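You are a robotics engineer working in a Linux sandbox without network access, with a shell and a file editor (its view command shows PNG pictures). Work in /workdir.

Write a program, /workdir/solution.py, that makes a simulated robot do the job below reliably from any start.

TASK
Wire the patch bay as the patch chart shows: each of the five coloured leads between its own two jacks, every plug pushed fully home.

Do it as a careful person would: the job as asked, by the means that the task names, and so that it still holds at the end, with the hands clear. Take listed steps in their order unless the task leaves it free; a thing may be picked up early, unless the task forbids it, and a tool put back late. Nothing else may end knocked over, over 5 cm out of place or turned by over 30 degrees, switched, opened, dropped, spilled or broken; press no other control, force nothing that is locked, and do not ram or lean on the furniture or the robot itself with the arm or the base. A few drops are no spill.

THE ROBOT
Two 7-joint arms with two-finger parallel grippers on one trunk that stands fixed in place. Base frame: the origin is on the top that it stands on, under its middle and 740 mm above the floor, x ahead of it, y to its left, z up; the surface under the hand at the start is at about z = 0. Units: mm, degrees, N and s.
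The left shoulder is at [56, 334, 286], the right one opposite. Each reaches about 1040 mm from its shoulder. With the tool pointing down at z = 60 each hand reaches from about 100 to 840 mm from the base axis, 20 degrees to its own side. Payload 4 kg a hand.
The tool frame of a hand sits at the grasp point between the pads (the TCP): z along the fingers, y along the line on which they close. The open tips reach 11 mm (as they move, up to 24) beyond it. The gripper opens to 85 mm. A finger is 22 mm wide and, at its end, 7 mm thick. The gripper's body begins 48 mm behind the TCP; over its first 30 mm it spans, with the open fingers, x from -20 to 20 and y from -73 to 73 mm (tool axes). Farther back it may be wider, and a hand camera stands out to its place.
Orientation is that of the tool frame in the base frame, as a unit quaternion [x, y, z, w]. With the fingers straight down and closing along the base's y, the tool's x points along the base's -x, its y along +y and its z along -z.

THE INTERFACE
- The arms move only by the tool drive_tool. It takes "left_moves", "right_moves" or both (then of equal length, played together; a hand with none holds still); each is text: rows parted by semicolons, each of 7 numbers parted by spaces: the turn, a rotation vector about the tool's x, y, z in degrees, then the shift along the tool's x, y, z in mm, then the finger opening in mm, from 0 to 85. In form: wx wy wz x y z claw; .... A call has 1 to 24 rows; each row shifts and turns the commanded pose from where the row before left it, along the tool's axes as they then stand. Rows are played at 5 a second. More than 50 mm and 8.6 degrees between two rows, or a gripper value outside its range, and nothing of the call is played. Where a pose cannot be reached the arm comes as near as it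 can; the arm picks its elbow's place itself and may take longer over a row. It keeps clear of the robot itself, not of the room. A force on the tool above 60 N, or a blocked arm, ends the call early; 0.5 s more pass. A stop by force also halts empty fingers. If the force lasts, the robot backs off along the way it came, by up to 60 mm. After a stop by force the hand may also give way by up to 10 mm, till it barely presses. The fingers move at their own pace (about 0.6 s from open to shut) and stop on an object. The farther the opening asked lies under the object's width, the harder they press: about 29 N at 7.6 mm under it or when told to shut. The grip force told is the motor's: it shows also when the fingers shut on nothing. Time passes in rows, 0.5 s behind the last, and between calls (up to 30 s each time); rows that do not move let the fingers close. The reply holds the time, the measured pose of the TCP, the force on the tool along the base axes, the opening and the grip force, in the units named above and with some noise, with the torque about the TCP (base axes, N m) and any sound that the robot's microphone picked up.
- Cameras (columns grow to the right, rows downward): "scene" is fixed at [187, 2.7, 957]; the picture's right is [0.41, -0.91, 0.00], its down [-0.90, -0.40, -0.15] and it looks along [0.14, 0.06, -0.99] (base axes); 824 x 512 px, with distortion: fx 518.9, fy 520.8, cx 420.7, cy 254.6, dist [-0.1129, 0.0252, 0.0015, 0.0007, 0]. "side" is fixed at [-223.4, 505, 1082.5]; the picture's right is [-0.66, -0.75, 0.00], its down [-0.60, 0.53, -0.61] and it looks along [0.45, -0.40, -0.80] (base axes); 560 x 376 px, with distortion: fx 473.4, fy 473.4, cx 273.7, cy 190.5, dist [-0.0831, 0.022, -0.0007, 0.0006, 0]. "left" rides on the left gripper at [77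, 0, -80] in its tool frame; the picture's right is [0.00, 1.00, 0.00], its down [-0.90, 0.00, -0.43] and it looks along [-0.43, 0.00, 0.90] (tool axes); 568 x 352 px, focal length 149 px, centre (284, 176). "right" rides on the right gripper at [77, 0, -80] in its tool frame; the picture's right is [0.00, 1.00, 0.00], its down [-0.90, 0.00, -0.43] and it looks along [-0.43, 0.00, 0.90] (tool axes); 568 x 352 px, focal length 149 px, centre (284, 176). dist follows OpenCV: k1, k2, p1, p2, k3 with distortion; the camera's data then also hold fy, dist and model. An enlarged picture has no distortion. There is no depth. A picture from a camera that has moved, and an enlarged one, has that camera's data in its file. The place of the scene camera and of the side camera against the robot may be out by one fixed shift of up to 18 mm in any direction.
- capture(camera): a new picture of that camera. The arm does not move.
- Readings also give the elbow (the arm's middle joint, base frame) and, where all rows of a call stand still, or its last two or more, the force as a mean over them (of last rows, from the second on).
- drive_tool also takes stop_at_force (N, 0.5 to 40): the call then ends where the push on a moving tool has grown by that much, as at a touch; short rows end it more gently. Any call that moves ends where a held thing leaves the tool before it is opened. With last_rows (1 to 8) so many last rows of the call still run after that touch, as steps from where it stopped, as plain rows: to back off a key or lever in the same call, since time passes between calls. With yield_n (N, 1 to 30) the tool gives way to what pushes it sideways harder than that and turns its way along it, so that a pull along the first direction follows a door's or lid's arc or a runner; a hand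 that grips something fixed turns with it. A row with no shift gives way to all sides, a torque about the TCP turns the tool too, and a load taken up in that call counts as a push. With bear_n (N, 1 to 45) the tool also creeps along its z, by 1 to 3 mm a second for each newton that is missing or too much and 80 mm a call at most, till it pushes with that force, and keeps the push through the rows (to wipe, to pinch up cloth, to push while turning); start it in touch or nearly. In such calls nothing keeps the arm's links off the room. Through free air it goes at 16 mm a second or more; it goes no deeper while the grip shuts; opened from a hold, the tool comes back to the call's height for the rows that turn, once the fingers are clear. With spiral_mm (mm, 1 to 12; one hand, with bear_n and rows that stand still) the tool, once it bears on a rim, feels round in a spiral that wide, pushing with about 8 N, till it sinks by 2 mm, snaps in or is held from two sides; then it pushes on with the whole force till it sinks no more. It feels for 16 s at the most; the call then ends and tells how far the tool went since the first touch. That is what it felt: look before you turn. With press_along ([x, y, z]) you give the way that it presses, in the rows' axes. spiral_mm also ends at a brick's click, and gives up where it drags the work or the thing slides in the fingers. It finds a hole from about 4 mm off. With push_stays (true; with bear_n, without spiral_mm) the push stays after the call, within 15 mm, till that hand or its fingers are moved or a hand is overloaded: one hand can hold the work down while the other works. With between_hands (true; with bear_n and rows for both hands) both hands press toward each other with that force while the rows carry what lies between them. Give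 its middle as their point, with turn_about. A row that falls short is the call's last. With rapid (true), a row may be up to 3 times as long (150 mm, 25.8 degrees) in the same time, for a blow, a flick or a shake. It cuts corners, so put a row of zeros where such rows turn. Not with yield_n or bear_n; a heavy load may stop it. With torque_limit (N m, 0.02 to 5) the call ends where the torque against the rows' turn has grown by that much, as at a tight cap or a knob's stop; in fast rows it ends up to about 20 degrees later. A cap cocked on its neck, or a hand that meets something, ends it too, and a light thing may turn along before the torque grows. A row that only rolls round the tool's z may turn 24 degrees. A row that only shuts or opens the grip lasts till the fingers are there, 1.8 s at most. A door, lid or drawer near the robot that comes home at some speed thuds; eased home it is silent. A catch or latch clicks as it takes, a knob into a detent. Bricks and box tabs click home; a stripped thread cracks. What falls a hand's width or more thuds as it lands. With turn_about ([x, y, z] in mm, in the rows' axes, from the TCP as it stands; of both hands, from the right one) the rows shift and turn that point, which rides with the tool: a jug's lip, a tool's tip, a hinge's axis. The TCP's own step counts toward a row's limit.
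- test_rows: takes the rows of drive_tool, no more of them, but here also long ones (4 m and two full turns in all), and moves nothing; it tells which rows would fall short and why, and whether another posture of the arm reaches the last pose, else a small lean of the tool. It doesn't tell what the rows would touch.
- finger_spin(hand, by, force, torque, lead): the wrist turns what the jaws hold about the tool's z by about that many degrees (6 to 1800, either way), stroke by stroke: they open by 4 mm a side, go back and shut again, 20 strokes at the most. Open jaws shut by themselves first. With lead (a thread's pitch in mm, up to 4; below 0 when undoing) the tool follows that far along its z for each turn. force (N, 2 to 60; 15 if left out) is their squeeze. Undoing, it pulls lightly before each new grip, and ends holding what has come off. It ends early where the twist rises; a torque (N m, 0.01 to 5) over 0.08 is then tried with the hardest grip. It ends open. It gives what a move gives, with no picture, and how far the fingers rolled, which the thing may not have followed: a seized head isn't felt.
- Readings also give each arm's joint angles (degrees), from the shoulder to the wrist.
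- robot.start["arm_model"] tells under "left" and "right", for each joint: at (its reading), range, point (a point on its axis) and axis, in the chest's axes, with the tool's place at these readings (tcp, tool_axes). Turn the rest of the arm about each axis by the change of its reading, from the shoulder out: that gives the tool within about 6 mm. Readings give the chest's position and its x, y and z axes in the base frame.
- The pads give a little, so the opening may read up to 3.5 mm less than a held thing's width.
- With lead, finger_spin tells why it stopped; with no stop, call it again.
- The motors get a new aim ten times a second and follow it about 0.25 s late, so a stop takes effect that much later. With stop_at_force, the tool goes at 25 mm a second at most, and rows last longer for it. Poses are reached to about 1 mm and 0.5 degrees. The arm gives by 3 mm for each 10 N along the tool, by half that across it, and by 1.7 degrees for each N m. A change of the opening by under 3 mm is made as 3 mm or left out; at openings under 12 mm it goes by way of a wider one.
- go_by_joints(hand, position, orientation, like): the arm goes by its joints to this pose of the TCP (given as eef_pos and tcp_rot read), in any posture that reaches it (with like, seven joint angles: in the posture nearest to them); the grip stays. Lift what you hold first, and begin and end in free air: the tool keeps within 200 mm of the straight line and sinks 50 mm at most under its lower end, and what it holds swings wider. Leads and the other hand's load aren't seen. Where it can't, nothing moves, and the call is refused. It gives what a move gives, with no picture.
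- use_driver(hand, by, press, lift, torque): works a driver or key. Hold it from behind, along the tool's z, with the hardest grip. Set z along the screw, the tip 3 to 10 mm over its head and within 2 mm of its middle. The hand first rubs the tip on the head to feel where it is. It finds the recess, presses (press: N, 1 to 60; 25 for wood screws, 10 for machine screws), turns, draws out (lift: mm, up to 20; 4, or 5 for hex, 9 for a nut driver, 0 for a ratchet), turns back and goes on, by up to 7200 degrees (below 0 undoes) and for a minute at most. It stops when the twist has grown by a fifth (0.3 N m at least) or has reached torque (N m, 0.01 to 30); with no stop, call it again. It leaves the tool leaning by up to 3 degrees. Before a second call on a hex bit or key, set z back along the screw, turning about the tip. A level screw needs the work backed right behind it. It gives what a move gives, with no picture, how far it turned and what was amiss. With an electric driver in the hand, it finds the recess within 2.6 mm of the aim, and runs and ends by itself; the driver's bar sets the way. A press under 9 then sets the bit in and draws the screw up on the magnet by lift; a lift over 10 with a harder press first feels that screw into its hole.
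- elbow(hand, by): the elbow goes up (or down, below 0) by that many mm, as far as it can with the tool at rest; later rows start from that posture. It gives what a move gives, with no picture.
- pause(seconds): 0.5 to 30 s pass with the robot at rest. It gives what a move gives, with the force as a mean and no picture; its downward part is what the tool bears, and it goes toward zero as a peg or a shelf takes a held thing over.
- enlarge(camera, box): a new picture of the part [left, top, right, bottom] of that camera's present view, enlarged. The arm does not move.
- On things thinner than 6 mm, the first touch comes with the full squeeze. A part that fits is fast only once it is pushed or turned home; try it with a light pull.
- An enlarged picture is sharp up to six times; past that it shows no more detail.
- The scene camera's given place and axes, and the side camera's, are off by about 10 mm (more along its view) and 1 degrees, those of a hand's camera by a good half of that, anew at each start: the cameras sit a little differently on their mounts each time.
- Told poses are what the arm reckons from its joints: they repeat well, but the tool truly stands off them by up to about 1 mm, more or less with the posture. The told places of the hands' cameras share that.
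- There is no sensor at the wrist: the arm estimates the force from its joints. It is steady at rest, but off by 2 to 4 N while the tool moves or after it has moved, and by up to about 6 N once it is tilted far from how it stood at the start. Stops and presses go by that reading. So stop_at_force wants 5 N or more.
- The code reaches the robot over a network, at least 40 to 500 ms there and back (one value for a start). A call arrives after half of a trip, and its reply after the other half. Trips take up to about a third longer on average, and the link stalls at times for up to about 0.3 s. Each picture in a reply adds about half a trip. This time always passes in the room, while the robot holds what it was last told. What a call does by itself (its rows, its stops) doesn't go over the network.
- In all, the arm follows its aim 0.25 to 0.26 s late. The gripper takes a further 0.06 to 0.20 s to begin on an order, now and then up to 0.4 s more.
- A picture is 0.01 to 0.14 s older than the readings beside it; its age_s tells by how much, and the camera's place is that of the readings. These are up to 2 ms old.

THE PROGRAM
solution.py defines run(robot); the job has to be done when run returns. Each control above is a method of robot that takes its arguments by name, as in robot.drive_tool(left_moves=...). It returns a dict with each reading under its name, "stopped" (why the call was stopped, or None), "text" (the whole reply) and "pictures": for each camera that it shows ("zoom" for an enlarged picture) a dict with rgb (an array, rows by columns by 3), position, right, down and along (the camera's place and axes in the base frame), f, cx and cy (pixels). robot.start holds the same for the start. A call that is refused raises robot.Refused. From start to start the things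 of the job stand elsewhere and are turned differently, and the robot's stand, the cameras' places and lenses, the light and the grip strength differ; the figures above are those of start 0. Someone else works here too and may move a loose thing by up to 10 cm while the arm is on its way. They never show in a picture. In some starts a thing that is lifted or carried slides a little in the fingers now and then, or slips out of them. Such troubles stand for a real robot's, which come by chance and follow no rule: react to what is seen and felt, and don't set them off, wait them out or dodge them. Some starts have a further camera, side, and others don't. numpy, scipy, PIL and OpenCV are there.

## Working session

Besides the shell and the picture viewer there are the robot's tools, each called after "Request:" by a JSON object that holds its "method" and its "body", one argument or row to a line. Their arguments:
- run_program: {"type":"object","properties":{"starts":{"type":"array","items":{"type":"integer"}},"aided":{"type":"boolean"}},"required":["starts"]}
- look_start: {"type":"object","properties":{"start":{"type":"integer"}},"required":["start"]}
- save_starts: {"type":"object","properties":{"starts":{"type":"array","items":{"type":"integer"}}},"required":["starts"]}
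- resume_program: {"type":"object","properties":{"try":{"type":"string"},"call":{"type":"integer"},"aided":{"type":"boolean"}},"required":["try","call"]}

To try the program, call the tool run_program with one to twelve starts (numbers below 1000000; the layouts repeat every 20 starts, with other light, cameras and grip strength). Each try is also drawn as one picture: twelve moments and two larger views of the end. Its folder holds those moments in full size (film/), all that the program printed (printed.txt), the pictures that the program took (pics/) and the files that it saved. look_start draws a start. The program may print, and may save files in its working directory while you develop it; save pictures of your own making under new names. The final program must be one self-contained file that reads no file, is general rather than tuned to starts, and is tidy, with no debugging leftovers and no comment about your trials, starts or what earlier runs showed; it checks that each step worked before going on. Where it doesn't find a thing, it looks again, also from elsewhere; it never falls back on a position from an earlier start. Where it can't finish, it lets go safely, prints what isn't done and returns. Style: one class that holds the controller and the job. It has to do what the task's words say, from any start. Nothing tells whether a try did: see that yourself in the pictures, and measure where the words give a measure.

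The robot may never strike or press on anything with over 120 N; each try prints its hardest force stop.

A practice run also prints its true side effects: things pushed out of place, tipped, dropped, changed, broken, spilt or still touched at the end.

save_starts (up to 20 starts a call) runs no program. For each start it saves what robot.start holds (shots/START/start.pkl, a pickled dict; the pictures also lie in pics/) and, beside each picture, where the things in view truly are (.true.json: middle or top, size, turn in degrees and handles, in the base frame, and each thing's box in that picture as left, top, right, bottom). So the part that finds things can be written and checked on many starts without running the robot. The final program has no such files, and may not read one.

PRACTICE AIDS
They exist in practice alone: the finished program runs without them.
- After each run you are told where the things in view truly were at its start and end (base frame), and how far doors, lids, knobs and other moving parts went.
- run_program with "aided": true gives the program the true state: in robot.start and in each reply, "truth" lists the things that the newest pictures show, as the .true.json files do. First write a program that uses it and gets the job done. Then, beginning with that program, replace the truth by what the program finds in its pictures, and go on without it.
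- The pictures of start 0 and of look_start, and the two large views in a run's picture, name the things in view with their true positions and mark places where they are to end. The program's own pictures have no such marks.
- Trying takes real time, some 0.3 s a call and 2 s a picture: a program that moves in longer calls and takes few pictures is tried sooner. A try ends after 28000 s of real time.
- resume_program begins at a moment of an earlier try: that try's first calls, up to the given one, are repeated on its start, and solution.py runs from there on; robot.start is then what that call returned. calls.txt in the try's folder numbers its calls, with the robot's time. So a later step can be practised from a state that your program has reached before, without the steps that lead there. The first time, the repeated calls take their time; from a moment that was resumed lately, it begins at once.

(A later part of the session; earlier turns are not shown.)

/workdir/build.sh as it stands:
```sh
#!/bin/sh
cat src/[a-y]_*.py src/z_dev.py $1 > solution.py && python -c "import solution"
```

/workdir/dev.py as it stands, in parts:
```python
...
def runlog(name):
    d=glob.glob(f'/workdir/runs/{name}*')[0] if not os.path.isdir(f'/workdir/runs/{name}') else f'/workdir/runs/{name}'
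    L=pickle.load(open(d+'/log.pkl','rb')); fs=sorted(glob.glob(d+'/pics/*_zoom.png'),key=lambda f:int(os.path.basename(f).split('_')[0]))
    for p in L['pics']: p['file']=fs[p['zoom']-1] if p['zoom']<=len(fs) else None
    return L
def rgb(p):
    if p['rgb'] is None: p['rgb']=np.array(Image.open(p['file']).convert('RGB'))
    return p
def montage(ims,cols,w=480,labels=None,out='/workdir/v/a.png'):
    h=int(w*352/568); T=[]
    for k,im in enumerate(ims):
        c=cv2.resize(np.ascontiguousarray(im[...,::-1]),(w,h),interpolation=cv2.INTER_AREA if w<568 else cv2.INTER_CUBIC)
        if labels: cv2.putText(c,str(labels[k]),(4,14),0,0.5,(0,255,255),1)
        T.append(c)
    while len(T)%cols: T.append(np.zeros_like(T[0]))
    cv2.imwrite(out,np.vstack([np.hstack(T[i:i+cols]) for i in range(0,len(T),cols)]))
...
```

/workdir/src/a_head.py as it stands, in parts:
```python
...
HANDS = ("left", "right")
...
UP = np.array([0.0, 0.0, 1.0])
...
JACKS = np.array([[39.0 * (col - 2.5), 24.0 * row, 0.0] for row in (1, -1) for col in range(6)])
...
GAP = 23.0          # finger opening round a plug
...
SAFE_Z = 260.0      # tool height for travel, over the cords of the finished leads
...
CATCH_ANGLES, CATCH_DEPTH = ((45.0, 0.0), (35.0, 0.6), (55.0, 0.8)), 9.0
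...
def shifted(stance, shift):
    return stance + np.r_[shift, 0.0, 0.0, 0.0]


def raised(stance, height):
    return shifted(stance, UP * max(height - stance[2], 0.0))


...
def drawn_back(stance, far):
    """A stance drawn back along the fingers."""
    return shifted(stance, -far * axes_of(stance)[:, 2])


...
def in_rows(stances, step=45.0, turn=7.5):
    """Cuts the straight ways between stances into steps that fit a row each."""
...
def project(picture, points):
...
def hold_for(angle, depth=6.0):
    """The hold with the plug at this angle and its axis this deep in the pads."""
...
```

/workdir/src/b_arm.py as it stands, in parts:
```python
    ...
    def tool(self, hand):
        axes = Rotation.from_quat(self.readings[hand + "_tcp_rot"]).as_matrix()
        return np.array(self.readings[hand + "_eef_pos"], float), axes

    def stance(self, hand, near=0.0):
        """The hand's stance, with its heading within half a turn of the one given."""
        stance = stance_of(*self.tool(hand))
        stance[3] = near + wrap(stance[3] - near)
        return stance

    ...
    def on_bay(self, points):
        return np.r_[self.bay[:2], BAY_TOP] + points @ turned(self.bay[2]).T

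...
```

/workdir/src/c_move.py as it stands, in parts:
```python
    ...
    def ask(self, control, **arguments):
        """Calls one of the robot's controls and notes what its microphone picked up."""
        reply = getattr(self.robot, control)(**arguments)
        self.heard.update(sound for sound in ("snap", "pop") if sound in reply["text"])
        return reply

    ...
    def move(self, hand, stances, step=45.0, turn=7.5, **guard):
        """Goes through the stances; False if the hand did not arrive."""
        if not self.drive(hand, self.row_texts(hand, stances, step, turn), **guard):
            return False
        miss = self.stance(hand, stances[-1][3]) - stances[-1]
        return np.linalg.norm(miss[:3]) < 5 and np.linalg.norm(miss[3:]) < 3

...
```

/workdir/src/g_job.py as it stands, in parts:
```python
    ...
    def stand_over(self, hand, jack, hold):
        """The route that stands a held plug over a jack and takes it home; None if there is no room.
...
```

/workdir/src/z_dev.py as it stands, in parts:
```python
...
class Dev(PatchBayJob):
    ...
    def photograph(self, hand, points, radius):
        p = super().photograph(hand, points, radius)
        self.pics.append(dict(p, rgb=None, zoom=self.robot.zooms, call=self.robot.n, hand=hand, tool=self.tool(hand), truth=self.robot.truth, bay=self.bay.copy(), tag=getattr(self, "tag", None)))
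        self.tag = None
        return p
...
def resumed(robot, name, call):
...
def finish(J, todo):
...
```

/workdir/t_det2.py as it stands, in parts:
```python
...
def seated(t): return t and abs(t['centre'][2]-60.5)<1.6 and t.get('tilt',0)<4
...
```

```bash
cd /workdir; grep -vE "   hang  off|survey (left|right) \[[^]]*\]  $" runs/036_start57/printed.txt | cut -c1-250 | head -60
```

```text
[17 t57 r92] calib left True res 0.22 [1.43, 7.45, -8.44, -0.33, -0.01, -0.28] [263.4  91.8 -88.5]
[50 t149 r224] calib right True res 0.32 [6.4, 7.85, 5.31, -0.04, 0.22, -0.19] [261.8  90.8 -88.5]
[57 t161 r285] survey right [226. -40.]  g[94,140,8,11,2] g[103,102,7,12,1] b[279,-93,8,-71,-2] b[241,-105,8,-71,-2] y[95,-134,7,-58,-1] y[61,-156,8,-61,-3]
[63 t176 r347] survey right [-226.  -37.]  g[94,142,8,11,2] g[103,104,7,12,1] b[277,-93,8,-71,-2] b[239,-105,8,-71,-2] w[-52,-173,7,-102,0] w[-91,-163,7,-103,0] r[-296,21,7,-85,1] r[-257,25,7,-84,1] y[92,-131,7,-59,-1] y[58,-153,8,-61,-3]
[63 t176 r807] order g0.2 b2.2 w0.2 y0.3 r4.1
[63 t176 r807] WIRE green
[64 t208 r829]  pick right cost 1.9 angle 66.0 roll 0.0 head 11 
[77 t248 r885]  show right first right {'r': (3, 30, 66, ''), 'l': (8, 135, 45, '')} cost 2.5 heads 30/158 z 165 slant -45  
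[90 t285 r957]   caught angle 45.0 head 157 [ -1.1 -47.3]
[100 t300 r987]   push [-1.4  8.7  0. ] 3 head 30 [ 1.2  0.8  0.3  1.  -0. ] 1.37 tilt 1.0 true 1 dcentre [-0.5  0.8  0.4]
[110 t319 r1019]   push [-0.5 13.   0. ] 8 head 135 [ 0.8  0.5  0.2 -0.5 -0.6] 1.54 tilt 0.5 true 1 dcentre [ 0.   0.8 -0.2]
[112 t324 r1025] WIRE blue
[112 t324 r1027]  pick left cost 0.5 angle 45.0 roll 0.0 head -72 
[126 t372 r1086]  show left first left {'l': (7, 135, 45, ''), 'r': (2, 90, 35, '')} cost 3.8 heads 135/18 z 165 slant -45 swing 
[139 t409 r1139]   caught angle 35.0 head 18 [  1.6 -29. ]
[149 t423 r1177]   push [-1.1 13.2  0. ] 7 head 135 [ 1.   0.7  1.1  0.4 -0.5] 1.54 tilt 0.6 true 1 dcentre [ 0.5  0.3 -0.5]
[161 t447 r1229]   push [-1.6 15.5  0. ] 2 head 90 [-1.3  1.1  1.1 -0.8  0.1] 1.30 tilt 0.7 true 2 dcentre [-1.7  1.7  1.1]
[164 t452 r1237] WIRE white
[164 t452 r1239]  pick right cost 2.0 angle 55.0 roll 0.0 head -104 
[196 t522 r1357]   WORK FREE True (array([-31.8, -64.2]), np.True_) calls 21 [-125.6 -253.   267.5]
[196 t522 r1357]   LIFT True [  6.1 198.3 320.5 157.3   0.2  35.1] None [-0.8, -1.1, -0.2] 13.4
[198 t533 r1373]  show right first right {'r': (11, 30, 55, ''), 'l': (1, 135, 45, '')} cost 2.0 heads -10/129 z 165 slant -45  
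[211 t568 r1444]   caught angle 45.0 head 149 [ -5.5 -45.7]
[216 t574 r1457]   HOLD  [ 0.9  0.9 -0.3 19.6 -0.2] 1.33 tilt 19.5 true 20 dcentre [-0.1  1.1  0.1]
[217 t574 r1459]   LINE UP FAILED 11 [268.6  89.5 -87.3] 0.64 [ 0.9  0.9 -0.3 19.6 -0.2] 1.33 tilt 19.5 true 20 dcentre [-0.1  1.1  0.1] 13.4
[217 t574 r1459]   HAND OVER
[222 t590 r1486]  show left first left {'l': (1, 150, 45, ''), 'r': (11, 30, 45, '')} cost 0.6 heads 150/17 z 165 slant -45  
[235 t626 r1564]   caught angle 45.0 head 17 [  7.6 -58.4]
[245 t641 r1600]   push [-0.1 15.8  0. ] 1 head 150 [ 0.3  0.6 -1.1  1.8  1. ] 1.18 tilt 2.0 true 1 dcentre [ 0.5  0.5 -0.5]
[255 t660 r1637]   push [ 0.2 15.5  0. ] 11 head 30 [ 0.7  0.7  1.4 -0.7  0.7] 1.44 tilt 0.8 true 1 dcentre [-0.6  1.3 -0.4]
[257 t665 r1640] WIRE yellow
[257 t665 r1643]  pick right cost 2.1 angle 55.0 roll 0.0 head -62 
[264 t678 r1673]   NOT SIGHTED [array([ 93.4, -32.9,   7.4, 231.6,   1.3])] None
[269 t688 r1687] survey right [  54. -162.]  r[-297,20,7,-86,1] r[-257,22,7,-85,1] y[114,-181,7,-41,-1]
[269 t688 r1687] WIRE yellow
[274 t694 r1699] survey right [ 114. -181.]  r[-297,21,7,-86,1] r[-257,23,7,-86,1] y[114,-181,7,-41,-1]
[274 t694 r1701]  NO PICK [array([ 93.3, -34.4,   7.2, 231.7,  -0.5])]
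[274 t694 r1701] WIRE yellow
[279 t704 r1710] survey right [227. -39.]  r[-296,16,7,-85,1] r[-256,19,7,-85,1]
[285 t711 r1718] survey right [-223.  -40.]  r[-295,21,7,-85,1] r[-255,23,8,-85,3]
[290 t719 r1733] survey right [ 42. 130.]  r[-294,20,7,-85,1] r[-254,23,8,-85,3]
[296 t728 r1747] survey right [   2. -150.]  r[-296,20,7,-85,1] r[-256,23,8,-85,3] y[114,-181,8,-41,-2]
[301 t738 r1760] survey right [ 114. -180.]  r[-296,21,7,-85,1] r[-256,23,8,-85,3] y[115,-180,7,-42,1]
[301 t738 r1762]  NO PICK [array([ 92.5, -34. ,   7.3, 231. ,   1. ])]
[301 t738 r1762] WIRE red
[303 t750 r1772]  pick left cost 1.5 angle 55.0 roll 0.0 head -85 swing
[318 t808 r1845]  show left first left {'l': (0, 150, 55, ''), 'r': (10, -90, 35, '')} cost 4.9 heads 150/-38 z 245 slant -45 swing 
[333 t849 r1902]   caught angle 35.0 head -38 [ -1.7 -36.6]
[344 t865 r1935]   push [-0.7 23.9  0. ] 0 head 150 [ 1.1  0.8  1.5  2.1 -0.1] 1.36 tilt 2.3 true 2 dcentre [0.8 1.3 0.1]
[354 t886 r1975]   push [ 0.2 16.   0. ] 10 head -90 [-0.5 -0.2  1.1  1.6 -0.2] 1.35 tilt 1.1 true 0 dcentre [ 0.3 -0.4 -0.8]
[364 t903 r2003] inspect 3:0/0.51 8:0/0.65 7:0/0.53 2:0/0.47 1:0/0.45 11:-3/0.94 0:0/0.27 10:0/0.60   
[364 t903 r2003] WIRE yellow
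[380 t924 r2029] survey right [ 40. 130.]  y[85,-214,7,-45,-1] y[115,-183,7,-42,0]
[380 t924 r2030]  NO PICK [array([ 58.4,  -4.5,   7.3, 228.4,  -0.9]), array([ 90.4, -32.2,   7.1, 230.7,  -0.4])]
[380 t924 r2030] WIRE yellow
[401 t955 r2067] survey right [  -1. -149.]  y[115,-181,7,-41,0]
[406 t962 r2079] survey right [ 114. -181.]  y[114,-180,8,-42,3]
[406 t962 r2080]  NO PICK [array([ 93.1, -34.2,   7.8, 231.4,   2.6])]
[406 t962 r2080] WIRE yellow
[428 t993 r2120] survey right [   1. -149.]  y[116,-180,7,-41,0]
```

```bash
cd /workdir; sed -n '115,141p;556,572p' runs/036_start43/calls.txt | cut -c1-260; ls runs/036_start43/film; ls runs/036_start43/pics | wc -l
```

```text
115 325.1 s drive_tool
116 332.5 s go_by_joints
117 336.5 s go_by_joints
118 340.6 s go_by_joints
119 341.4 s drive_tool
120 343.4 s drive_tool
121 348.0 s drive_tool
122 353.6 s pause
123 355.1 s drive_tool
124 355.2 s enlarge
125 357.1 s drive_tool
126 357.2 s enlarge
127 367.5 s drive_tool
128 367.6 s enlarge
129 369.4 s drive_tool
130 369.5 s enlarge
131 380.5 s drive_tool
132 381.9 s drive_tool
133 384.1 s drive_tool
134 387.3 s drive_tool
135 389.7 s drive_tool
136 391.2 s drive_tool
137 396.0 s drive_tool
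138 397.4 s drive_tool
139 399.4 s drive_tool
140 403.1 s drive_tool
141 403.9 s drive_tool
556 1257.8 s enlarge
557 1259.0 s drive_tool
558 1259.1 s enlarge
559 1264.2 s drive_tool
560 1265.0 s drive_tool
561 1265.1 s enlarge
562 1266.4 s drive_tool
563 1266.5 s enlarge
564 1268.7 s drive_tool
565 1270.1 s drive_tool
566 1271.5 s drive_tool
567 1284.4 s drive_tool
568 1291.1 s drive_tool
569 1295.5 s drive_tool
570 1296.6 s drive_tool
571 1303.4 s go_by_joints
572 1304.2 s drive_tool
00_0s.png
01_52s.png
02_93s.png
03_132s.png
04_231s.png
05_337s.png
06_483s.png
07_689s.png
08_949s.png
09_1107s.png
10_1296s.png
11_1503s.png
472
```

View /workdir/runs/036_start43/film.png

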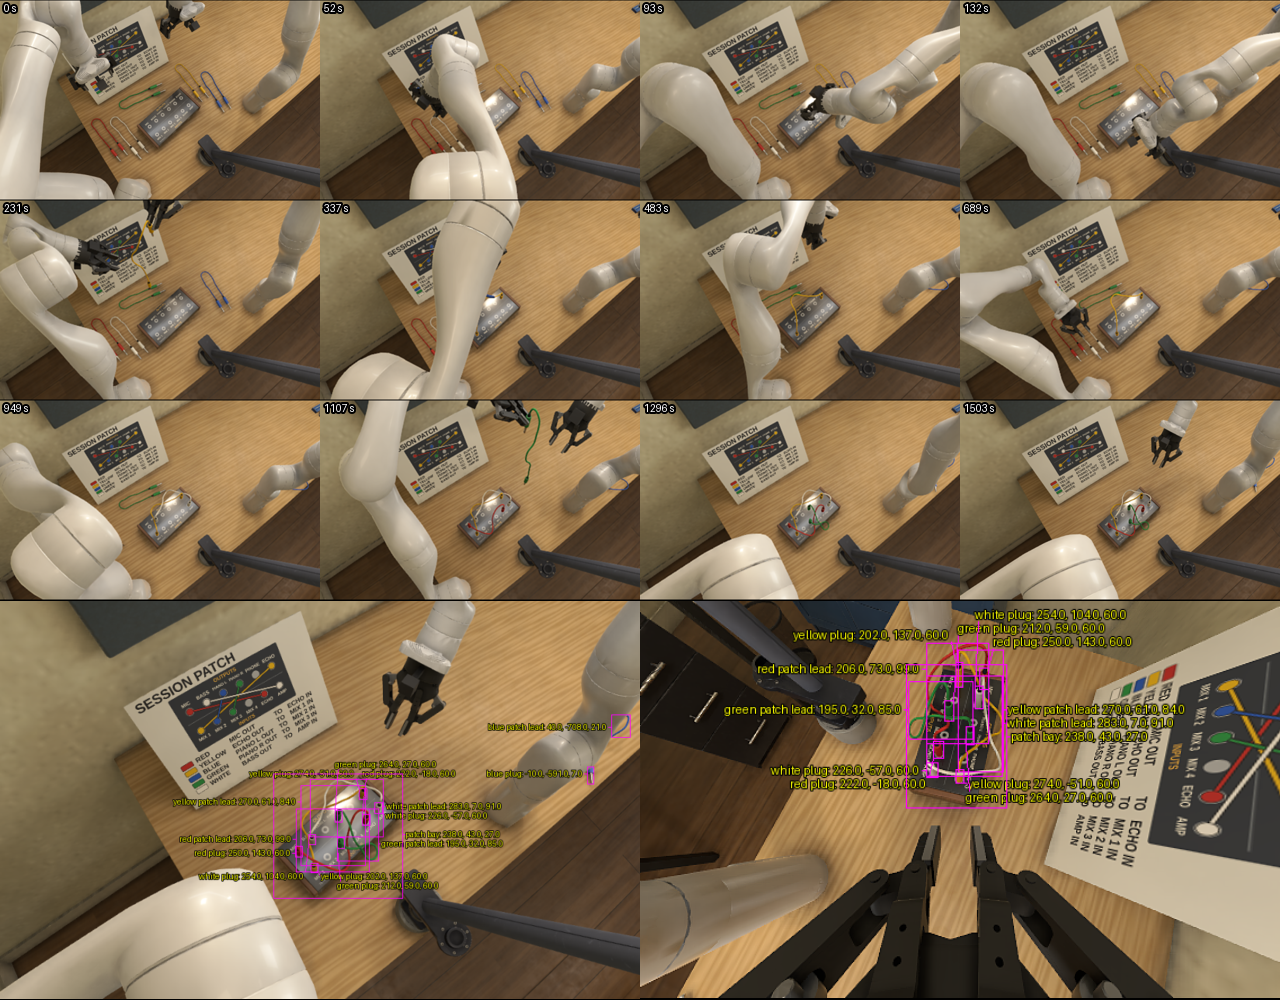

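View /workdir/runs/036_start57/film.png

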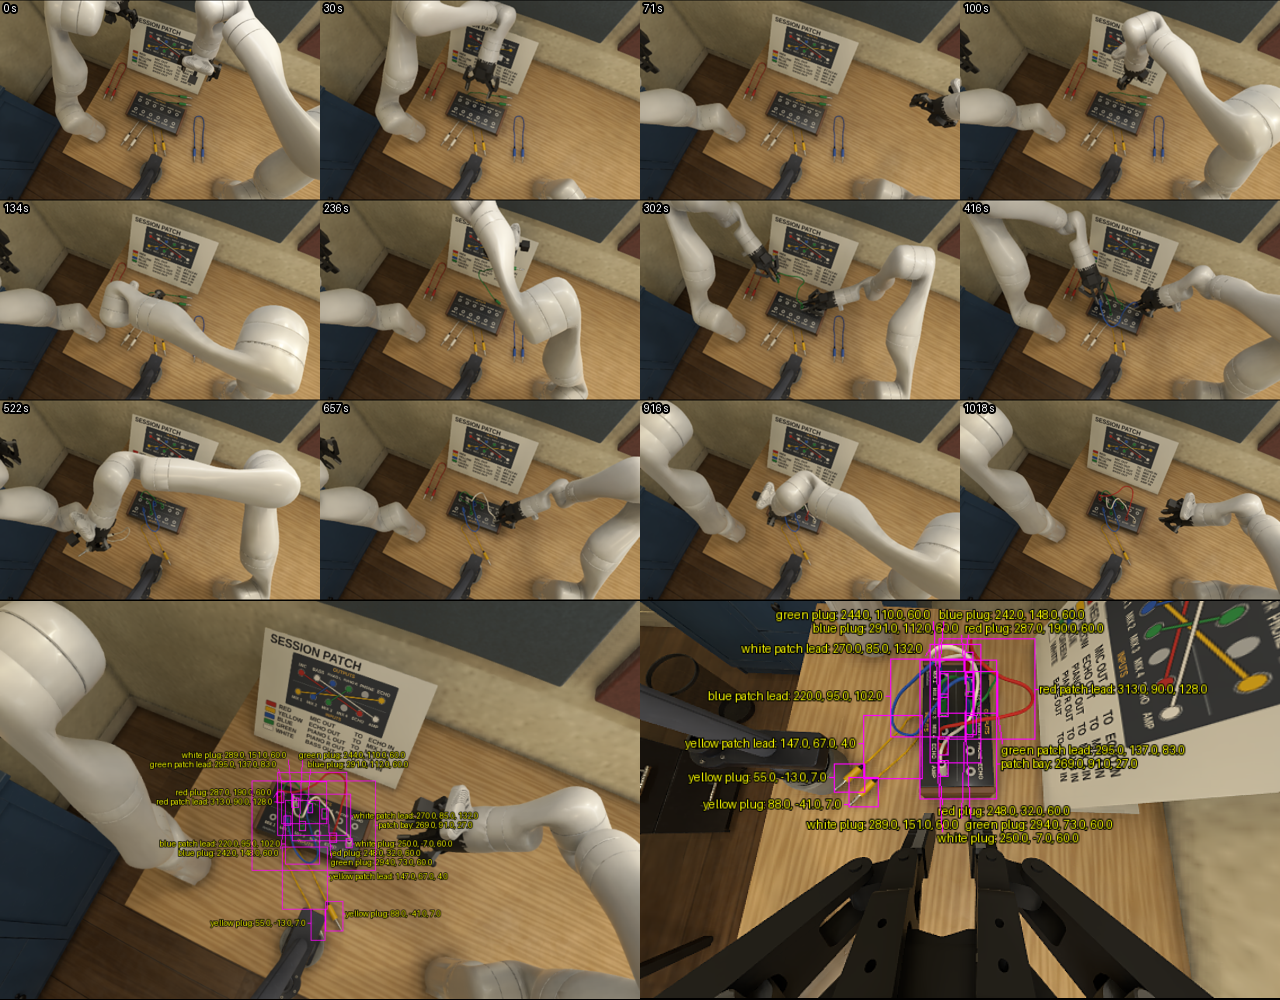

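```bash
cd /workdir; cat > x7.py <<'EOF'


def run(robot):
    J = resumed(robot, "036_start43", 135)
    J.openings = {"left": 0.0, "right": 0.0}; J.parked = set(); J.active = "right"; J.colour = "blue"
    def snap(label):
        r = J.readings
        print(label, [(h[0], np.round(r[h + "_eef_pos"]), r[h + "_opening"], r[h + "_contact_force"]) for h in HANDS], r["stopped"])
        for cam in ("scene", "left", "right"):
            q = J.ask("capture", camera=cam)
        print("   ", [(t["name"], t["centre"], t.get("tilt")) for t in q.get("truth", []) if "blue" in t["name"]])
    def todo():
        print(J.stance("left"), J.stance("right"))
        snap("start")
        J.anchor = J.tool("left")[0]
        route = J.stand_over("right", 7, hold_for(45.0, CATCH_DEPTH)); print(route)
        rows = in_rows([J.stance("right", route[0][3]), *route[:2]], 30.0)
        for k in range(2, len(rows) + 1, 2):
            J.move("right", [rows[min(k, len(rows) - 1)]], step=30.0); snap(k)
    finish(J, todo)
EOF
./build.sh x7.py
```

```text
(no output)
```

Request:
{"method": "resume_program", "body": {
  "try": "036_start43",
  "call": 135,
  "aided": true
}}

```text
start 43: the program ran to its end; ended at 393 s after 11 calls; force stops 0; side effects: pb blue lead a is still touched; pb blue lead b is still touched; pb blue lead is still touched; picture: runs/037_start43/film.png
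truly, at the start (base frame, mm): red patch lead middle [367.0, 328.0, 3.0]; red plug middle [245.0, 336.0, 7.0], turned -84.0 degrees; red plug middle [249.0, 296.0, 7.0], turned -84.0 degrees; yellow patch lead middle [367.0, -161.0, 3.0]; yellow plug middle [248.0, -136.0, 7.0], turned -93.0 degrees; yellow plug middle [246.0, -175.0, 7.0], turned -93.0 degrees; blue patch lead middle [259.0, -231.0, 3.0]; blue plug middle [144.0, -191.0, 7.0], turned -100.0 degrees; blue plug middle [137.0, -231.0, 7.0], turned -100.0 degrees; green patch lead middle [414.0, 123.0, 3.0]; green plug middle [370.0, 9.0, 7.0], turned -11.0 degrees; green plug middle [410.0, 1.0, 7.0], turned -11.0 degrees; white patch lead middle [321.0, 250.0, 3.0]; white plug middle [199.0, 257.0, 7.0], turned -84.0 degrees; white plug middle [204.0, 217.0, 7.0], turned -84.0 degrees; patch chart middle [586.0, 69.0, 133.0], turned -91.0 degrees
truly, at the end (base frame, mm): red patch lead middle [367.0, 328.0, 3.0]; red plug middle [245.0, 336.0, 7.0], turned -84.0 degrees; red plug middle [249.0, 296.0, 7.0], turned -84.0 degrees; yellow patch lead middle [268.0, 58.0, 148.0]; yellow plug middle [202.0, 137.0, 60.0], turned -150.0 degrees; yellow plug middle [274.0, -51.0, 60.0], turned 20.0 degrees; blue patch lead middle [247.0, 101.0, 267.0]; blue plug middle [256.0, 229.0, 179.0], turned 172.0 degrees; blue plug middle [219.0, 91.0, 171.0], turned -82.0 degrees; green patch lead middle [414.0, 123.0, 3.0]; green plug middle [370.0, 9.0, 7.0], turned -11.0 degrees; green plug middle [410.0, 1.0, 7.0], turned -11.0 degrees; white patch lead middle [321.0, 250.0, 3.0]; white plug middle [199.0, 257.0, 7.0], turned -84.0 degrees; white plug middle [204.0, 217.0, 7.0], turned -84.0 degrees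; patch bay middle [238.0, 43.0, 27.0], turned -83.0 degrees
[263.2 251.  181.1  70.3   0.  -45.4] [217.7  90.8 227.9 -36.7  -4.1 -44.3]
start [('l', array([263., 251., 181.]), 14.0, [-2.1, -1.8, 1.5]), ('r', array([218.,  91., 228.]), 23.6, [-0.5, 0.7, -1.3])] None
    [('blue patch lead', [244.0, 109.0, 288.0], None), ('blue plug', [256.0, 229.0, 179.0], 42), ('blue plug', [213.0, 90.0, 199.0], 10)]
[array([220.8,  89.3, 227.9, -37.8,   0. , -45. ]), array([220.8,  89.3, 196.9, -37.8,   0. , -45. ]), array([220.8,  89.3,  84.9, -37.8,   0. , -45. ])]
2 [('l', array([263., 250., 182.]), 14.0, [-1.7, -3.3, 2.7]), ('r', array([222.,  87., 223.]), 13.6, [-1.0, 3.0, 0.4])] None
    [('blue patch lead', [247.0, 103.0, 285.0], None), ('blue plug', [256.0, 228.0, 180.0], 41), ('blue plug', [220.0, 89.0, 195.0], 11)]
4 [('l', array([264., 252., 180.]), 14.0, [-1.7, 0.7, -0.2]), ('r', array([222.,  89., 199.]), 13.6, [-0.6, -0.4, 0.6])] None
    [('blue patch lead', [247.0, 101.0, 267.0], None), ('blue plug', [256.0, 229.0, 179.0], 42), ('blue plug', [219.0, 91.0, 171.0], 11)]
[146 t393 r15] END seated 2 places 0
```

```bash
cd /workdir; for r in runs/036_*; do case $r in *43|*57) continue;; esac; echo "== $r"; grep -vE "   hang  off|   caught angle|  show [a-z]* first.*[^D]$|   push \[|survey (left|right) |  pick (left|right)|calib|refused after|WIRE|END|   HOLD  " $r/printed.txt | cut -c1-190; done
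```

```text
== runs/036_start41
[55 t142 r759] order w0.0 r0.6 g0.3 b0.7 y0.0
[158 t430 r1201]   LINE UP FAILED 10 [ 375.5  257.  -131.3] [56.0, -1.14, 0.08] [-10.2   1.1   3.8   4.3  -0.8] 1.47 tilt 4.2 true 4 dcentre [-0.3  0.5  0.5] 13.6
[161 t439 r1217]   PULL 0
    !! call 167 heard: pop
[247 t664 r1567]   ENTER [-3. -0.] [ 0.1 -9.2] 8 [ 374.8  254.1 -131.1] [63.0, -0.05, 0.09] [ 0.4  0.5  0.7 -5.1  0.3] 1.43 tilt 5.2 true 0 dcentre [-1.3 -0.2 -0.5]
[262 t688 r1614]   PUSH FAILED [ 2.6 23.3  0. ] 3 head 60 [-0.8  1.2 -0.2  0.1  0.1] 1.40 tilt 0.2 true 0 dcentre [0.  0.5 0.8]
[399 t1021 r2086] inspect 11:-3/0.88 1:-1/0.60 0:0/0.78 10:0/0.71 8:0/0.67 3:0/0.83 2:0/0.71 7:0/0.48 6:0/0.75 5:0/0.92   
== runs/036_start44
[51 t131 r687] order g0.1 b1.4 w0.3 r4.4 y1.1
[251 t675 r1601]   PUSH FAILED [-3.5 20.1  0. ] 0 head 165 [0.5 0.5 1.7 0.5 1. ] 1.35 tilt 1.2 true 1 dcentre [0.5 0.5 1.6]
[254 t678 r1612]   LINE UP FAILED 0 [248.8  51.4 -98.9] [35.0, -1.68, 0.13] [-3.6  0.3 -3.2 -0.5  0.2] 1.39 tilt 0.6 true 1 dcentre [0.4 0.9 1. ] 13.5
[254 t678 r1612]   HAND OVER
[285 t747 r1748]   PUSH FAILED [ 0.3 27.5  0. ] 0 head 165 [-0.5  0.8  1.  -1.8  0.4] 1.43 tilt 1.5 true 2 dcentre [0.  0.9 2. ]
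[305 t782 r1823]   BAY True [28.8 37.1 10.4] 0.57
[378 t967 r2103] inspect 3:0/0.83 8:0/0.37 7:0/0.68 2:0/0.68 1:0/0.35 11:0/0.84 0:0/0.92 10:0/0.76 5:0/0.98 6:0/0.70   
== runs/036_start47
[45 t114 r195]   BAY True [ 4.9 10.2  0.1] 0.65
[50 t125 r730] order w0.0 r0.5 g0.2 b1.3 y0.1
[83 t238 r913]   LINE UP FAILED 1 [ 391.   228.8 -140.9] 0.78 [-2.3 -0.2  3.9 -1.3  1.1] 1.29 tilt 1.6 true 2 dcentre [-1.1 -0.3  1.6] 13.6
[83 t238 r913]   HAND OVER
[127 t332 r1095]  NO PICK [array([490.2, 551. ,   1.3, 119.4,   0.9]), array([455. , 531.2,   0.9, 119.3,   0.5])]
[276 t697 r1688]   LINE UP FAILED 2 [ 387.8  227.7 -141.2] [48.0, -3.52, 0.19] [-1.1 -1.3  5.1  1.7 -0.1] 1.31 tilt 1.8 true 1 dcentre [ 0.1 -2.4  3.7] 14.0
[276 t697 r1688]   HAND OVER
[289 t729 r1747]   CATCH FAILED [(282, 40, 398, ''), (283, 40, 364, ''), (285, 40, 366, ''), (287, 40, 365, ''), (289, 40, 364, '')]
[337 t822 r1900]   TAKE FAILED [(329, 24, 260, ''), (330, 24, 260, ''), (333, 24, 96, ''), (334, 24, 95, ''), (336, 24, 95, '')] [137.4 174.8   1.1 120.1   1.1]
[348 t837 r1925]   TAKE FAILED [(339, 24, 280, ''), (341, 24, 280, ''), (343, 24, 94, ''), (344, 24, 95, ''), (346, 24, 97, '')] [176.4 196.7   3.6 119.1   0. ]
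[396 t948 r2105]   BAY True [-2.7  4.5  1.7] 0.42
[416 t999 r2164] inspect 11:0/0.64 1:-3/0.37 0:0/0.79 10:0/0.61 8:0/0.84 3:0/0.77 7:0/0.67 2:0/0.68 5:0/0.79 6:0/0.87   
== runs/036_start49
[51 t136 r216]   BAY True [ 4.1 -0.3  0.3] 0.76
[51 t136 r698] order g0.2 b1.7 w0.3 y0.3 r5.0
[317 t830 r1845] inspect 3:0/0.68 8:0/0.60 7:0/0.65 2:0/0.78 11:-1/0.40 1:0/0.41 6:0/0.84 5:0/0.83 0:0/0.84 10:0/0.84   
== runs/036_start51
[61 t153 r765] order w0.1 r0.6 g0.3 b1.3 y0.1
[97 t284 r967]   HAND OVER
[136 t366 r1117]   ENTER [-3.  0.] [  0.6 -10. ] 1 [ 409.3  345.8 -137. ] [65.0, -0.65, 0.07] [-0.5 -0.1 -0.2 -5.8 -0.5] 1.62 tilt 6.1 true 7 dcentre [-1.5 -0.5  1.4]
[168 t452 r1254]   HAND OVER
[200 t524 r1378]   ENTER [ 3. -0.] [-1.3 -0.4 -9.5] 10 [ 409.  344. -137.] [47.0, -2.47, 0.14] [ 0.8 -0.4  0.8  2.5  0.2] 1.57 tilt 2.3 true 1 dcentre [ 0.6 -0.4  1.5]
[317 t807 r1812]   PUSH FAILED [ 0.2 16.3  0. ] 2 head 60 [ 2.  -0.3 -0.2  1.   0.2] 1.37 tilt 0.3 true 0 dcentre [ 0.7 -0.   1.6]
[412 t1021 r2156] inspect 11:-3/0.74 1:-1/0.86 10:0/0.71 0:-3/0.58 8:0/0.94 3:0/0.92 2:0/0.56 7:0/0.55 6:0/0.71 5:-2/0.95   
== runs/036_start52
[48 t137 r671] order g0.1 b1.7 w0.2 y0.3 r3.4
[321 t897 r1891] inspect 3:0/0.80 8:0/0.54 7:0/0.59 2:0/0.80 11:-3/0.61 1:-2/0.70 6:0/0.76 5:-1/0.82 0:0/0.83 10:0/0.85   
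== runs/036_start53
[48 t131 r882] order b4.6 g7.6 w0.3 r3.0 y0.1
[107 t307 r1143]   PUSH FAILED [ 8.7 25.5  0. ] 7 head 60 [ 2.7  0.5  1.2  1.2 -0.4] 1.17 tilt 1.3 true 0 dcentre [1.7 0.2 0. ]
[121 t330 r1188]   PUSH FAILED [ 9.6 27.9  0. ] 7 head 60 [ 2.4  0.2  0.8  2.  -0. ] 1.20 tilt 1.9 true 1 dcentre [ 2.2  0.3 -0.3]
[147 t375 r1268]   PUSH FAILED [ 9.1 33.6  0. ] 2 head 165 [-1.1 -0.6  1.6 -0.3  0.4] 1.27 tilt 0.1 true 1 dcentre [-1.  -0.   2.1]
[170 t407 r1320]   ENTER MISSED [-1.2  0.8  0.6  0.4  0.6] 2 [ 381.9  243.1 -129.9] [72.0, -0.24, 0.08] [-0.  -0.6 -0.3 -2.2 -0.2] 1.33 tilt 2.3 true 3 dcentre [-0.1  0.1  0.4]
[374 t884 r2163]   WORK FREE True (array([137., -67.]), np.False_) calls 18 [ 326.4 -159.8  267.7]
[395 t946 r2255]   HAND OVER
[420 t996 r2336]   BAY True [-4.2 12.2 -3.5] 0.47
[448 t1055 r2418] inspect 7:0/0.75 2:0/0.83 8:0/0.48 3:0/0.69 1:-1/0.76 11:-3/0.89 0:0/0.85 10:0/0.90 6:0/0.84 5:0/0.94   
== runs/036_start54
[48 t138 r857] order b0.2 g1.6 y0.3 r6.3 w2.8
[218 t655 r1559]   LIFT True [ 197.6  309.9  360.4 -177.8   -0.1   45.7] None [1.7, 1.8, -0.3] 14.1
[234 t711 r1667]   hang NONE off [-2.6 23.6 -6.1] tilt 19 fit 0.02 edges 1.12 [1.04, 1.06, 1.09, 1.11, 1.11, 1.11, 1.11, 1.12] true tilt 12 err [139.5 -45.4 -73.3]
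[235 t720 r1672]   CATCH FAILED [(227, 40, 303, ''), (229, 40, 302, ''), (231, 40, 118, ''), (233, 40, 136, ''), (235, 40, 302, '')]
[340 t999 r2088] inspect 7:0/0.68 2:0/0.69 8:0/0.68 3:0/0.80 5:0/0.72 6:0/0.73 0:0/0.82 10:0/0.79 11:0/0.43 1:0/0.32   
== runs/036_start55
[61 t159 r789] order w0.0 r0.6 g0.3 b1.0 y0.1
[171 t446 r1240]   NOT SIGHTED [] None
[269 t693 r1631]   PUSH FAILED [ 0.1 13.9  0. ] 2 head 75 [ 0.5 -1.1  0.9 -0.5 -0.2] 1.41 tilt 0.5 true 1 dcentre [-0.  -1.1  0.4]
[272 t696 r1643]   LINE UP FAILED 2 [ 358.2  272.7 -124.2] [21.0, -1.08, 0.28] [-3.8 -0.1 -3.1  0.2 -1.9] 1.24 tilt 1.9 true 1 dcentre [0.5 0.4 0.1] 13.9
[272 t696 r1643]   HAND OVER
[390 t984 r2071] inspect 1:0/0.60 11:0/0.73 0:0/0.72 10:0/0.69 8:0/0.73 3:0/0.69 7:0/0.68 2:0/0.77 5:0/0.81 6:0/0.87   
== runs/036_start56
[48 t131 r684] order b0.1 g1.7 w0.2 y0.3 r3.4
[219 t627 r1479]   CATCH FAILED [(214, 40, 294, ''), (215, 0, 294, ''), (216, 40, 294, ''), (217, 40, 341, ''), (219, 40, 364, '')]
[271 t759 r1718]   WORK FREE True (array([137. ,  18.7]), np.False_) calls 3 [305.6  40.  197.7]
[272 t765 r1727]   LIFT True [ 251.9 -285.2  361.6  -80.6    0.2  -44.6] None [0.7, 2.4, -0.9] 14.0
[294 t826 r1823]   LINE UP FAILED 5 [268.2  36.3 -87.8] [53.0, -1.36, 0.05] [-0.4  0.4  0.9 37.2  0. ] 1.26 tilt 37.2 true 39 dcentre [-0.8  0.8  2.5] 13.6
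[294 t826 r1823]   HAND OVER
[310 t867 r1895]   hang NONE off [-40.3   4.  -27.6] tilt 4 fit 0.10 edges 1.52 [1.06, 1.06, 1.07, 1.11, 1.13, 1.16, 1.23, 1.52] true tilt 17 err [ -51.5  -25.4 -119.8]
[311 t876 r1901]   CATCH FAILED [(303, 40, 284, ''), (305, 40, 285, ''), (307, 40, 176, ''), (309, 40, 184, ''), (311, 40, 286, '')]
[333 t925 r1995]   BAY True [15.9 -0.9  7.4] 0.31
[398 t1108 r2293]   BAY True [ 5.4 38.6 -8.9] 0.37
[408 t1125 r2332]   PUSH FAILED [ 1.5 34.3  0. ] 10 head -90 [-0.2 -1.   1.4  0.  -0.2] 1.24 tilt 0.7 true 1 dcentre [ 0.7 -0.8  1. ]
[429 t1166 r2414] inspect 2:0/0.88 7:-1/0.77 8:0/0.82 3:0/0.94 1:-2/0.81 11:-3/0.86 6:0/0.70 5:0/0.90 0:0/0.86 10:0/0.66   
```

```bash
cd /workdir; cat > t_stuck.py <<'EOF'
from dev import *
ims=[];lab=[]
for d in sorted(glob.glob('runs/'+sys.argv[1]+'_*')):
    n=os.path.basename(d)
    for p in runlog(n)['pics']:
        if p['tag']=='stuck' and p['file']: ims.append(rgb(p)['rgb']); lab.append(n[-2:]+' '+str(p['call']))
montage(ims,4,400,lab)
EOF
python t_stuck.py 036
```

```text
(no output)
```

View /workdir/v/a.png

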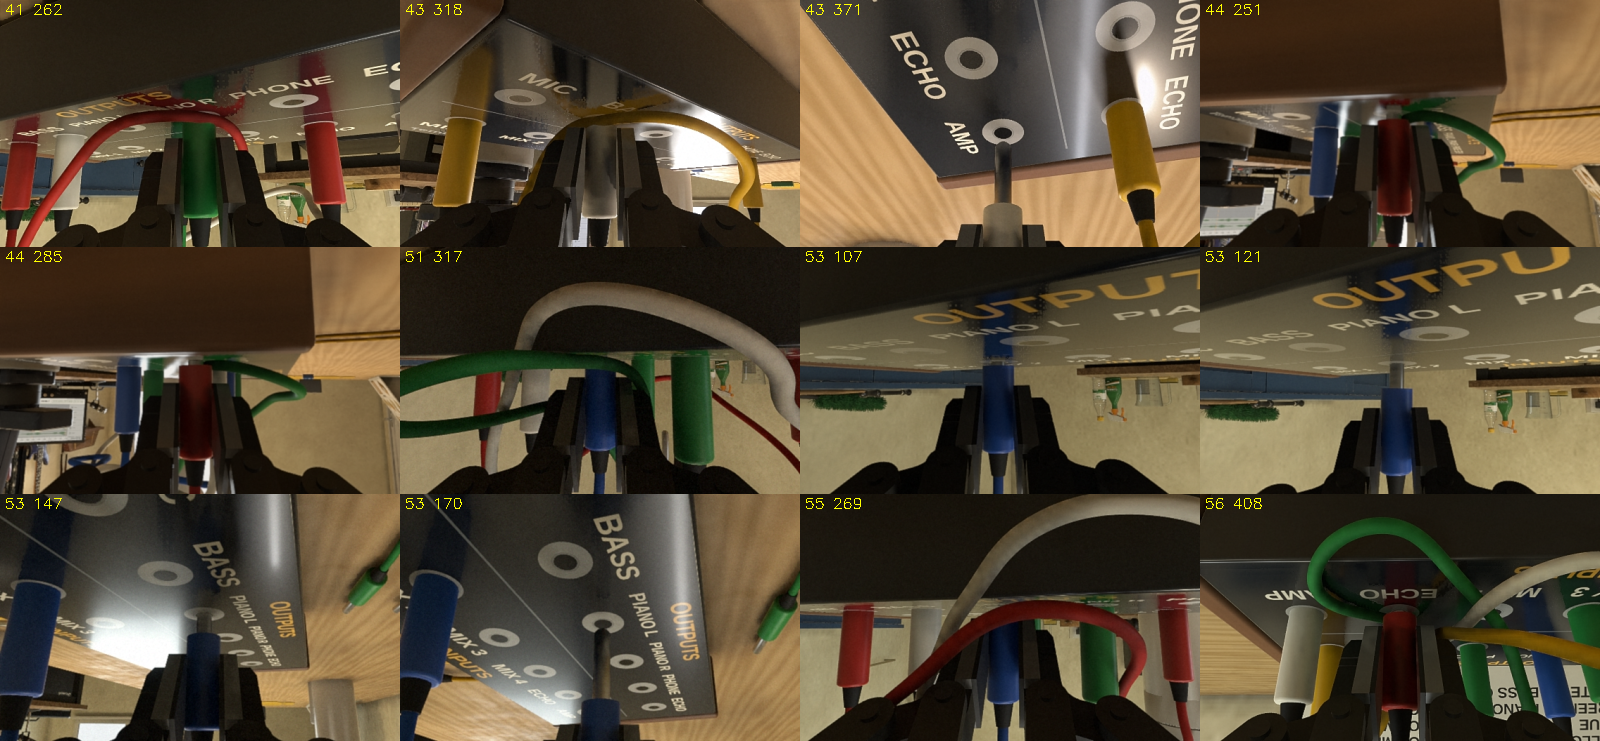

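```bash
cd /workdir; grep -vE "   hang  off" runs/036_start53/printed.txt | cut -c1-220 | head -32; echo; grep -vE "   hang  off" runs/036_start47/printed.txt | cut -c1-220 | head -14;  grep -E "^\[(29[0-9]|30[0-9]|31[0-2]) " runs/036_start44/printed.txt | cut -c1-200; sed -n 296,306p runs/036_start44/calls.txt; grep -E "^\[(32[0-9]|33[0-9]|38[0-9]|39[0-9]) " runs/036_start56/printed.txt | cut -c1-200
```

```text
[15 t44 r75] calib left True res 0.28 [6.07, 0.65, 0.65, -0.26, 0.23, -0.11] [ 383.5  242.7 -130.7]
[32 t92 r129] calib right True res 0.27 [1.87, 0.34, -9.39, -0.24, 0.16, 0.81] [ 383.3  241.6 -131. ]
[42 t110 r186] survey right [224. -41.]  g[83,147,7,-11,0] g[77,108,8,-9,2] b[243,-73,7,-110,0] b[280,-87,7,-111,0] y[101,-185,8,-117,2] y[66,-167,7,-117,1]
[48 t131 r231] survey right [-224.  -39.]  g[85,149,7,-11,0] g[78,110,8,-9,2] b[244,-71,7,-110,0] b[281,-85,7,-111,0] w[-216,-39,8,-86,-5] w[-176,-35,9,-86,-5] r[-275,-141,7,-99,0] r[-236,-147,7,-99,1] y[103,-183,8,-117,
[48 t131 r882] order b4.6 g7.6 w0.3 r3.0 y0.1
[48 t131 r882] WIRE blue
[49 t163 r901]  pick right cost 1.2 angle 55.0 roll 0.0 head -110 
[62 t209 r963]  show right first right {'r': (7, 60, 55, ''), 'l': (2, 165, 45, '')} cost 3.4 heads 60/-104 z 165 slant -45 swing 
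[75 t248 r1028]   caught angle 45.0 head -104 [ -3.  -45.1]
[81 t260 r1045]  show right first right {'r': (7, 60, 55, ''), 'l': (2, 165, 45, '')} cost 2.9 heads 20/173 z 165 slant -45 swing 
[95 t292 r1109]   caught angle 45.0 head -146 [ -4.2 -45.3]
[107 t307 r1143]   PUSH FAILED [ 8.7 25.5  0. ] 7 head 60 [ 2.7  0.5  1.2  1.2 -0.4] 1.17 tilt 1.3 true 0 dcentre [1.7 0.2 0. ]
[121 t330 r1188]   PUSH FAILED [ 9.6 27.9  0. ] 7 head 60 [ 2.4  0.2  0.8  2.  -0. ] 1.20 tilt 1.9 true 1 dcentre [ 2.2  0.3 -0.3]
[124 t333 r1195]   HOLD  [ 2.7  0.1  0.1  3.2 -0.2] 1.12 tilt 3.3 true 3 dcentre [ 2.   0.4 -0.5]
[134 t353 r1235]   push [-2. 12.  0.] 7 head 60 [ 2.7  0.1  0.1  3.2 -0.2] 1.12 tilt 3.3 true 3 dcentre [ 2.   0.4 -0.5]
[147 t375 r1268]   PUSH FAILED [ 9.1 33.6  0. ] 2 head 165 [-1.1 -0.6  1.6 -0.3  0.4] 1.27 tilt 0.1 true 1 dcentre [-1.  -0.   2.1]
[170 t407 r1320]   ENTER MISSED [-1.2  0.8  0.6  0.4  0.6] 2 [ 381.9  243.1 -129.9] [72.0, -0.24, 0.08] [-0.  -0.6 -0.3 -2.2 -0.2] 1.33 tilt 2.3 true 3 dcentre [-0.1  0.1  0.4]
[181 t429 r1355]   push [-0.1 14.6  0. ] 2 head 135 [-0.1 -1.1  0.   0.  -0.2] 1.53 tilt 0.1 true 1 dcentre [-0.5 -0.8 -0.2]
[183 t433 r1358] WIRE green
[183 t433 r1361]  pick left cost 1.4 angle 55.0 roll 0.0 head -12 swing
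[200 t494 r1451]  show left first left {'l': (8, -120, 55, ''), 'r': (3, 60, 45, '')} cost 4.4 heads -120/5 z 245 slant -45 swing 
[213 t528 r1528]   caught angle 45.0 head 25 [  0.9 -48.4]
[222 t542 r1559]   push [-0.2 20.6  0. ] 8 head -120 [ 0.7  1.3  0.4 -0.5 -1.1] 1.33 tilt 1.2 true 0 dcentre [-0.9  1.2  0.2]
[228 t553 r1579]   HOLD  [ 0.6  0.2 -0.3  1.1 -0.4] 1.15 tilt 1.0 true 0 dcentre [ 1.8  0.1 -0.2]
[233 t562 r1597]   push [ 1.  11.7  0. ] 3 head 30 [ 0.6  0.2 -0.3  1.1 -0.4] 1.15 tilt 1.0 true 0 dcentre [ 1.8  0.1 -0.2]
[235 t566 r1600] WIRE white
[238 t575 r1614]  pick left cost 1.3 angle 55.0 roll 0.0 head -87 swing
[251 t617 r1672]  show left first left {'l': (1, -165, 55, ''), 'r': (11, 60, 45, '')} cost 1.4 heads -165/33 z 165 slant -45 swing 
[265 t652 r1745]   caught angle 45.0 head 13 [ -1.  -47.2]
[275 t668 r1773]   push [-0.5  9.5  0. ] 1 head -165 [-0.6  0.6  2.9  0.7 -1. ] 1.25 tilt 1.2 true 2 dcentre [-0.5  1.2  0.3]
[286 t687 r1804]   push [-0.4 16.2  0. ] 11 head 30 [ 0.6 -0.2  0.9  0.9  0. ] 1.58 tilt 1.0 true 1 dcentre [ 2.1 -0.6 -0.3]
[289 t692 r1808] WIRE red

[14 t42 r79] calib left True res 0.27 [-3.27, -0.19, -0.17, -0.31, 0.15, 0.36] [ 385.4  229.2 -139.9]
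[32 t88 r135] calib right True res 0.67 [-2.93, 3.67, 8.8, 0.78, 0.07, 0.76] [ 386.8  231.4 -140.8]
[39 t100 r182] survey right [218. -43.]  g[68,110,7,6,-1] b[311,-109,2,-63,0] b[273,-129,7,-59,-1] y[179,-107,7,-101,0] y[223,-114,8,-100,-3]
[45 t114 r195]   BAY True [ 4.9 10.2  0.1] 0.65
[45 t114 r234] survey right [-222.  -38.]  g[79,115,7,6,-1] b[322,-105,2,-63,0] b[284,-124,7,-59,-1] w[-221,-78,8,-79,-4] w[-183,-70,7,-77,0] r[-279,-180,1,-100,1] r[-239,-187,1,-100,0] y[189,-103,7,-101,0] y[233,-109,8,
[50 t125 r284] survey right [ 41. 125.]  g[72,108,0,4,0] g[69,148,1,3,0] b[320,-111,2,-63,0] b[282,-130,7,-59,-1] w[-223,-85,8,-79,-4] w[-184,-77,7,-77,0] r[-280,-187,1,-100,1] r[-240,-194,1,-100,0] y[181,-108,8,-100,-2]
[50 t125 r730] order w0.0 r0.5 g0.2 b1.3 y0.1
[50 t125 r730] WIRE white
[52 t159 r761]  pick left cost 0.5 angle 55.0 roll 0.0 head -79 
[63 t196 r830]  show left first left {'l': (1, -120, 55, ''), 'r': (11, 75, 45, '')} cost 0.5 heads -120/43 z 165 slant -45  
[78 t232 r900]   caught angle 35.0 head 23 [ -3.5 -35.6]
[83 t238 r913]   LINE UP FAILED 1 [ 391.   228.8 -140.9] 0.78 [-2.3 -0.2  3.9 -1.3  1.1] 1.29 tilt 1.6 true 2 dcentre [-1.1 -0.3  1.6] 13.6
[83 t238 r913]   HAND OVER
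[88 t253 r947]  show right first right {'r': (11, 75, 35, ''), 'l': (1, -120, 45, '')} cost 0.2 heads 75/-122 z 165 slant -45  
[298 t771 r1795]   push [-1.8 24.1  0. ] 0 head 165 [-1.9  0.5  0.1 -3.4  0.5] 1.45 tilt 3.7 true 4 dcentre [0.8 0.7 1.2]
[305 t782 r1823]   BAY True [28.8 37.1 10.4] 0.57
[312 t796 r1848]   push [-0.3 12.4  0. ] 10 head 75 [ 1.  -0.1  0.9  0.7  0.4] 1.27 tilt 0.1 true 1 dcentre [-1.1 -0.2  1.5]
296 769.5 s drive_tool
297 770.3 s drive_tool
298 771.1 s drive_tool
299 772.8 s drive_tool
300 775.7 s drive_tool
301 779.7 s drive_tool
302 782.4 s drive_tool
303 782.6 s enlarge
304 783.7 s enlarge
305 783.9 s enlarge
306 787.4 s drive_tool
[320 t898 r1948]   hang  off [-22.8  -2.1  25.6] tilt 13 fit 1.09 edges 2.28 [2.28, 2.28, 2.28, 2.28, 2.28, 2.28, 2.28, 2.28] true tilt 17 err [ 3.5 -1.4 -0.1]
[324 t909 r1966]   hang  off [-3.1  0.2 -1.2] tilt 17 fit 1.13 edges 2.27 [2.27, 2.27, 2.27, 2.27, 2.27, 2.27, 2.27, 2.27] true tilt 17 err [ 1.3 -1.2 -1.1]
[326 t918 r1973]   caught angle 45.0 head 18 [  6.2 -34. ]
[333 t925 r1995]   BAY True [15.9 -0.9  7.4] 0.31
[337 t938 r2022]   push [ 0.3 18.2  0. ] 6 head 135 [-0.7  0.8 -0.  -0.2 -0.4] 1.63 tilt 0.8 true 1 dcentre [-0.3  0.6 -0.5]
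[381 t1080 r2226]   caught angle 35.0 head -64 [  0.7 -37.5]
[391 t1096 r2260]   push [-0.1 15.9  0. ] 0 head 150 [-0.2  1.1  1.5 -0.7 -0.5] 1.40 tilt 1.3 true 0 dcentre [-0.9  0.5  0.9]
[398 t1108 r2293]   BAY True [ 5.4 38.6 -8.9] 0.37
```

```bash
cd /workdir; cat > x7.py <<'EOF'


def run(robot):
    J = resumed(robot, "036_start44", 299)
    J.openings = {"left": GAP, "right": 0.0}; J.parked = set(); J.active = "left"; J.colour = "red"; J.seated[0] = "red"
    def snap(label):
        r = J.readings
        q = J.ask("capture", camera="scene"); q = J.ask("capture", camera="right")
        print(label, [(h[0], np.round(r[h + "_eef_pos"]), r[h + "_opening"], r[h + "_contact_force"]) for h in HANDS], r["stopped"], [(t["centre"]) for t in q.get("truth", []) if "bay" in t["name"]])
        J.photograph("left", J.tool("left")[0], 120.0)
        J.ask("enlarge", camera="scene", box=[int(x) for x in np.r_[px - [130, 81], px + [130, 81]]])
    px = project(J.robot.start["pictures"]["scene"], J.on_bay(JACKS[0]))
    def todo():
        print(J.stance("left"), J.stance("right"))
        snap("start")
        here = J.stance("left"); back = shifted(drawn_back(here, 150), 12 * UP)
        rows = in_rows([here, back, raised(back, SAFE_Z)], 25.0)
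        for k in range(1, len(rows)):
            J.move("left", [rows[k]], step=25.0); snap(k)
    finish(J, todo)
EOF
./build.sh x7.py
```

```text
(no output)
```

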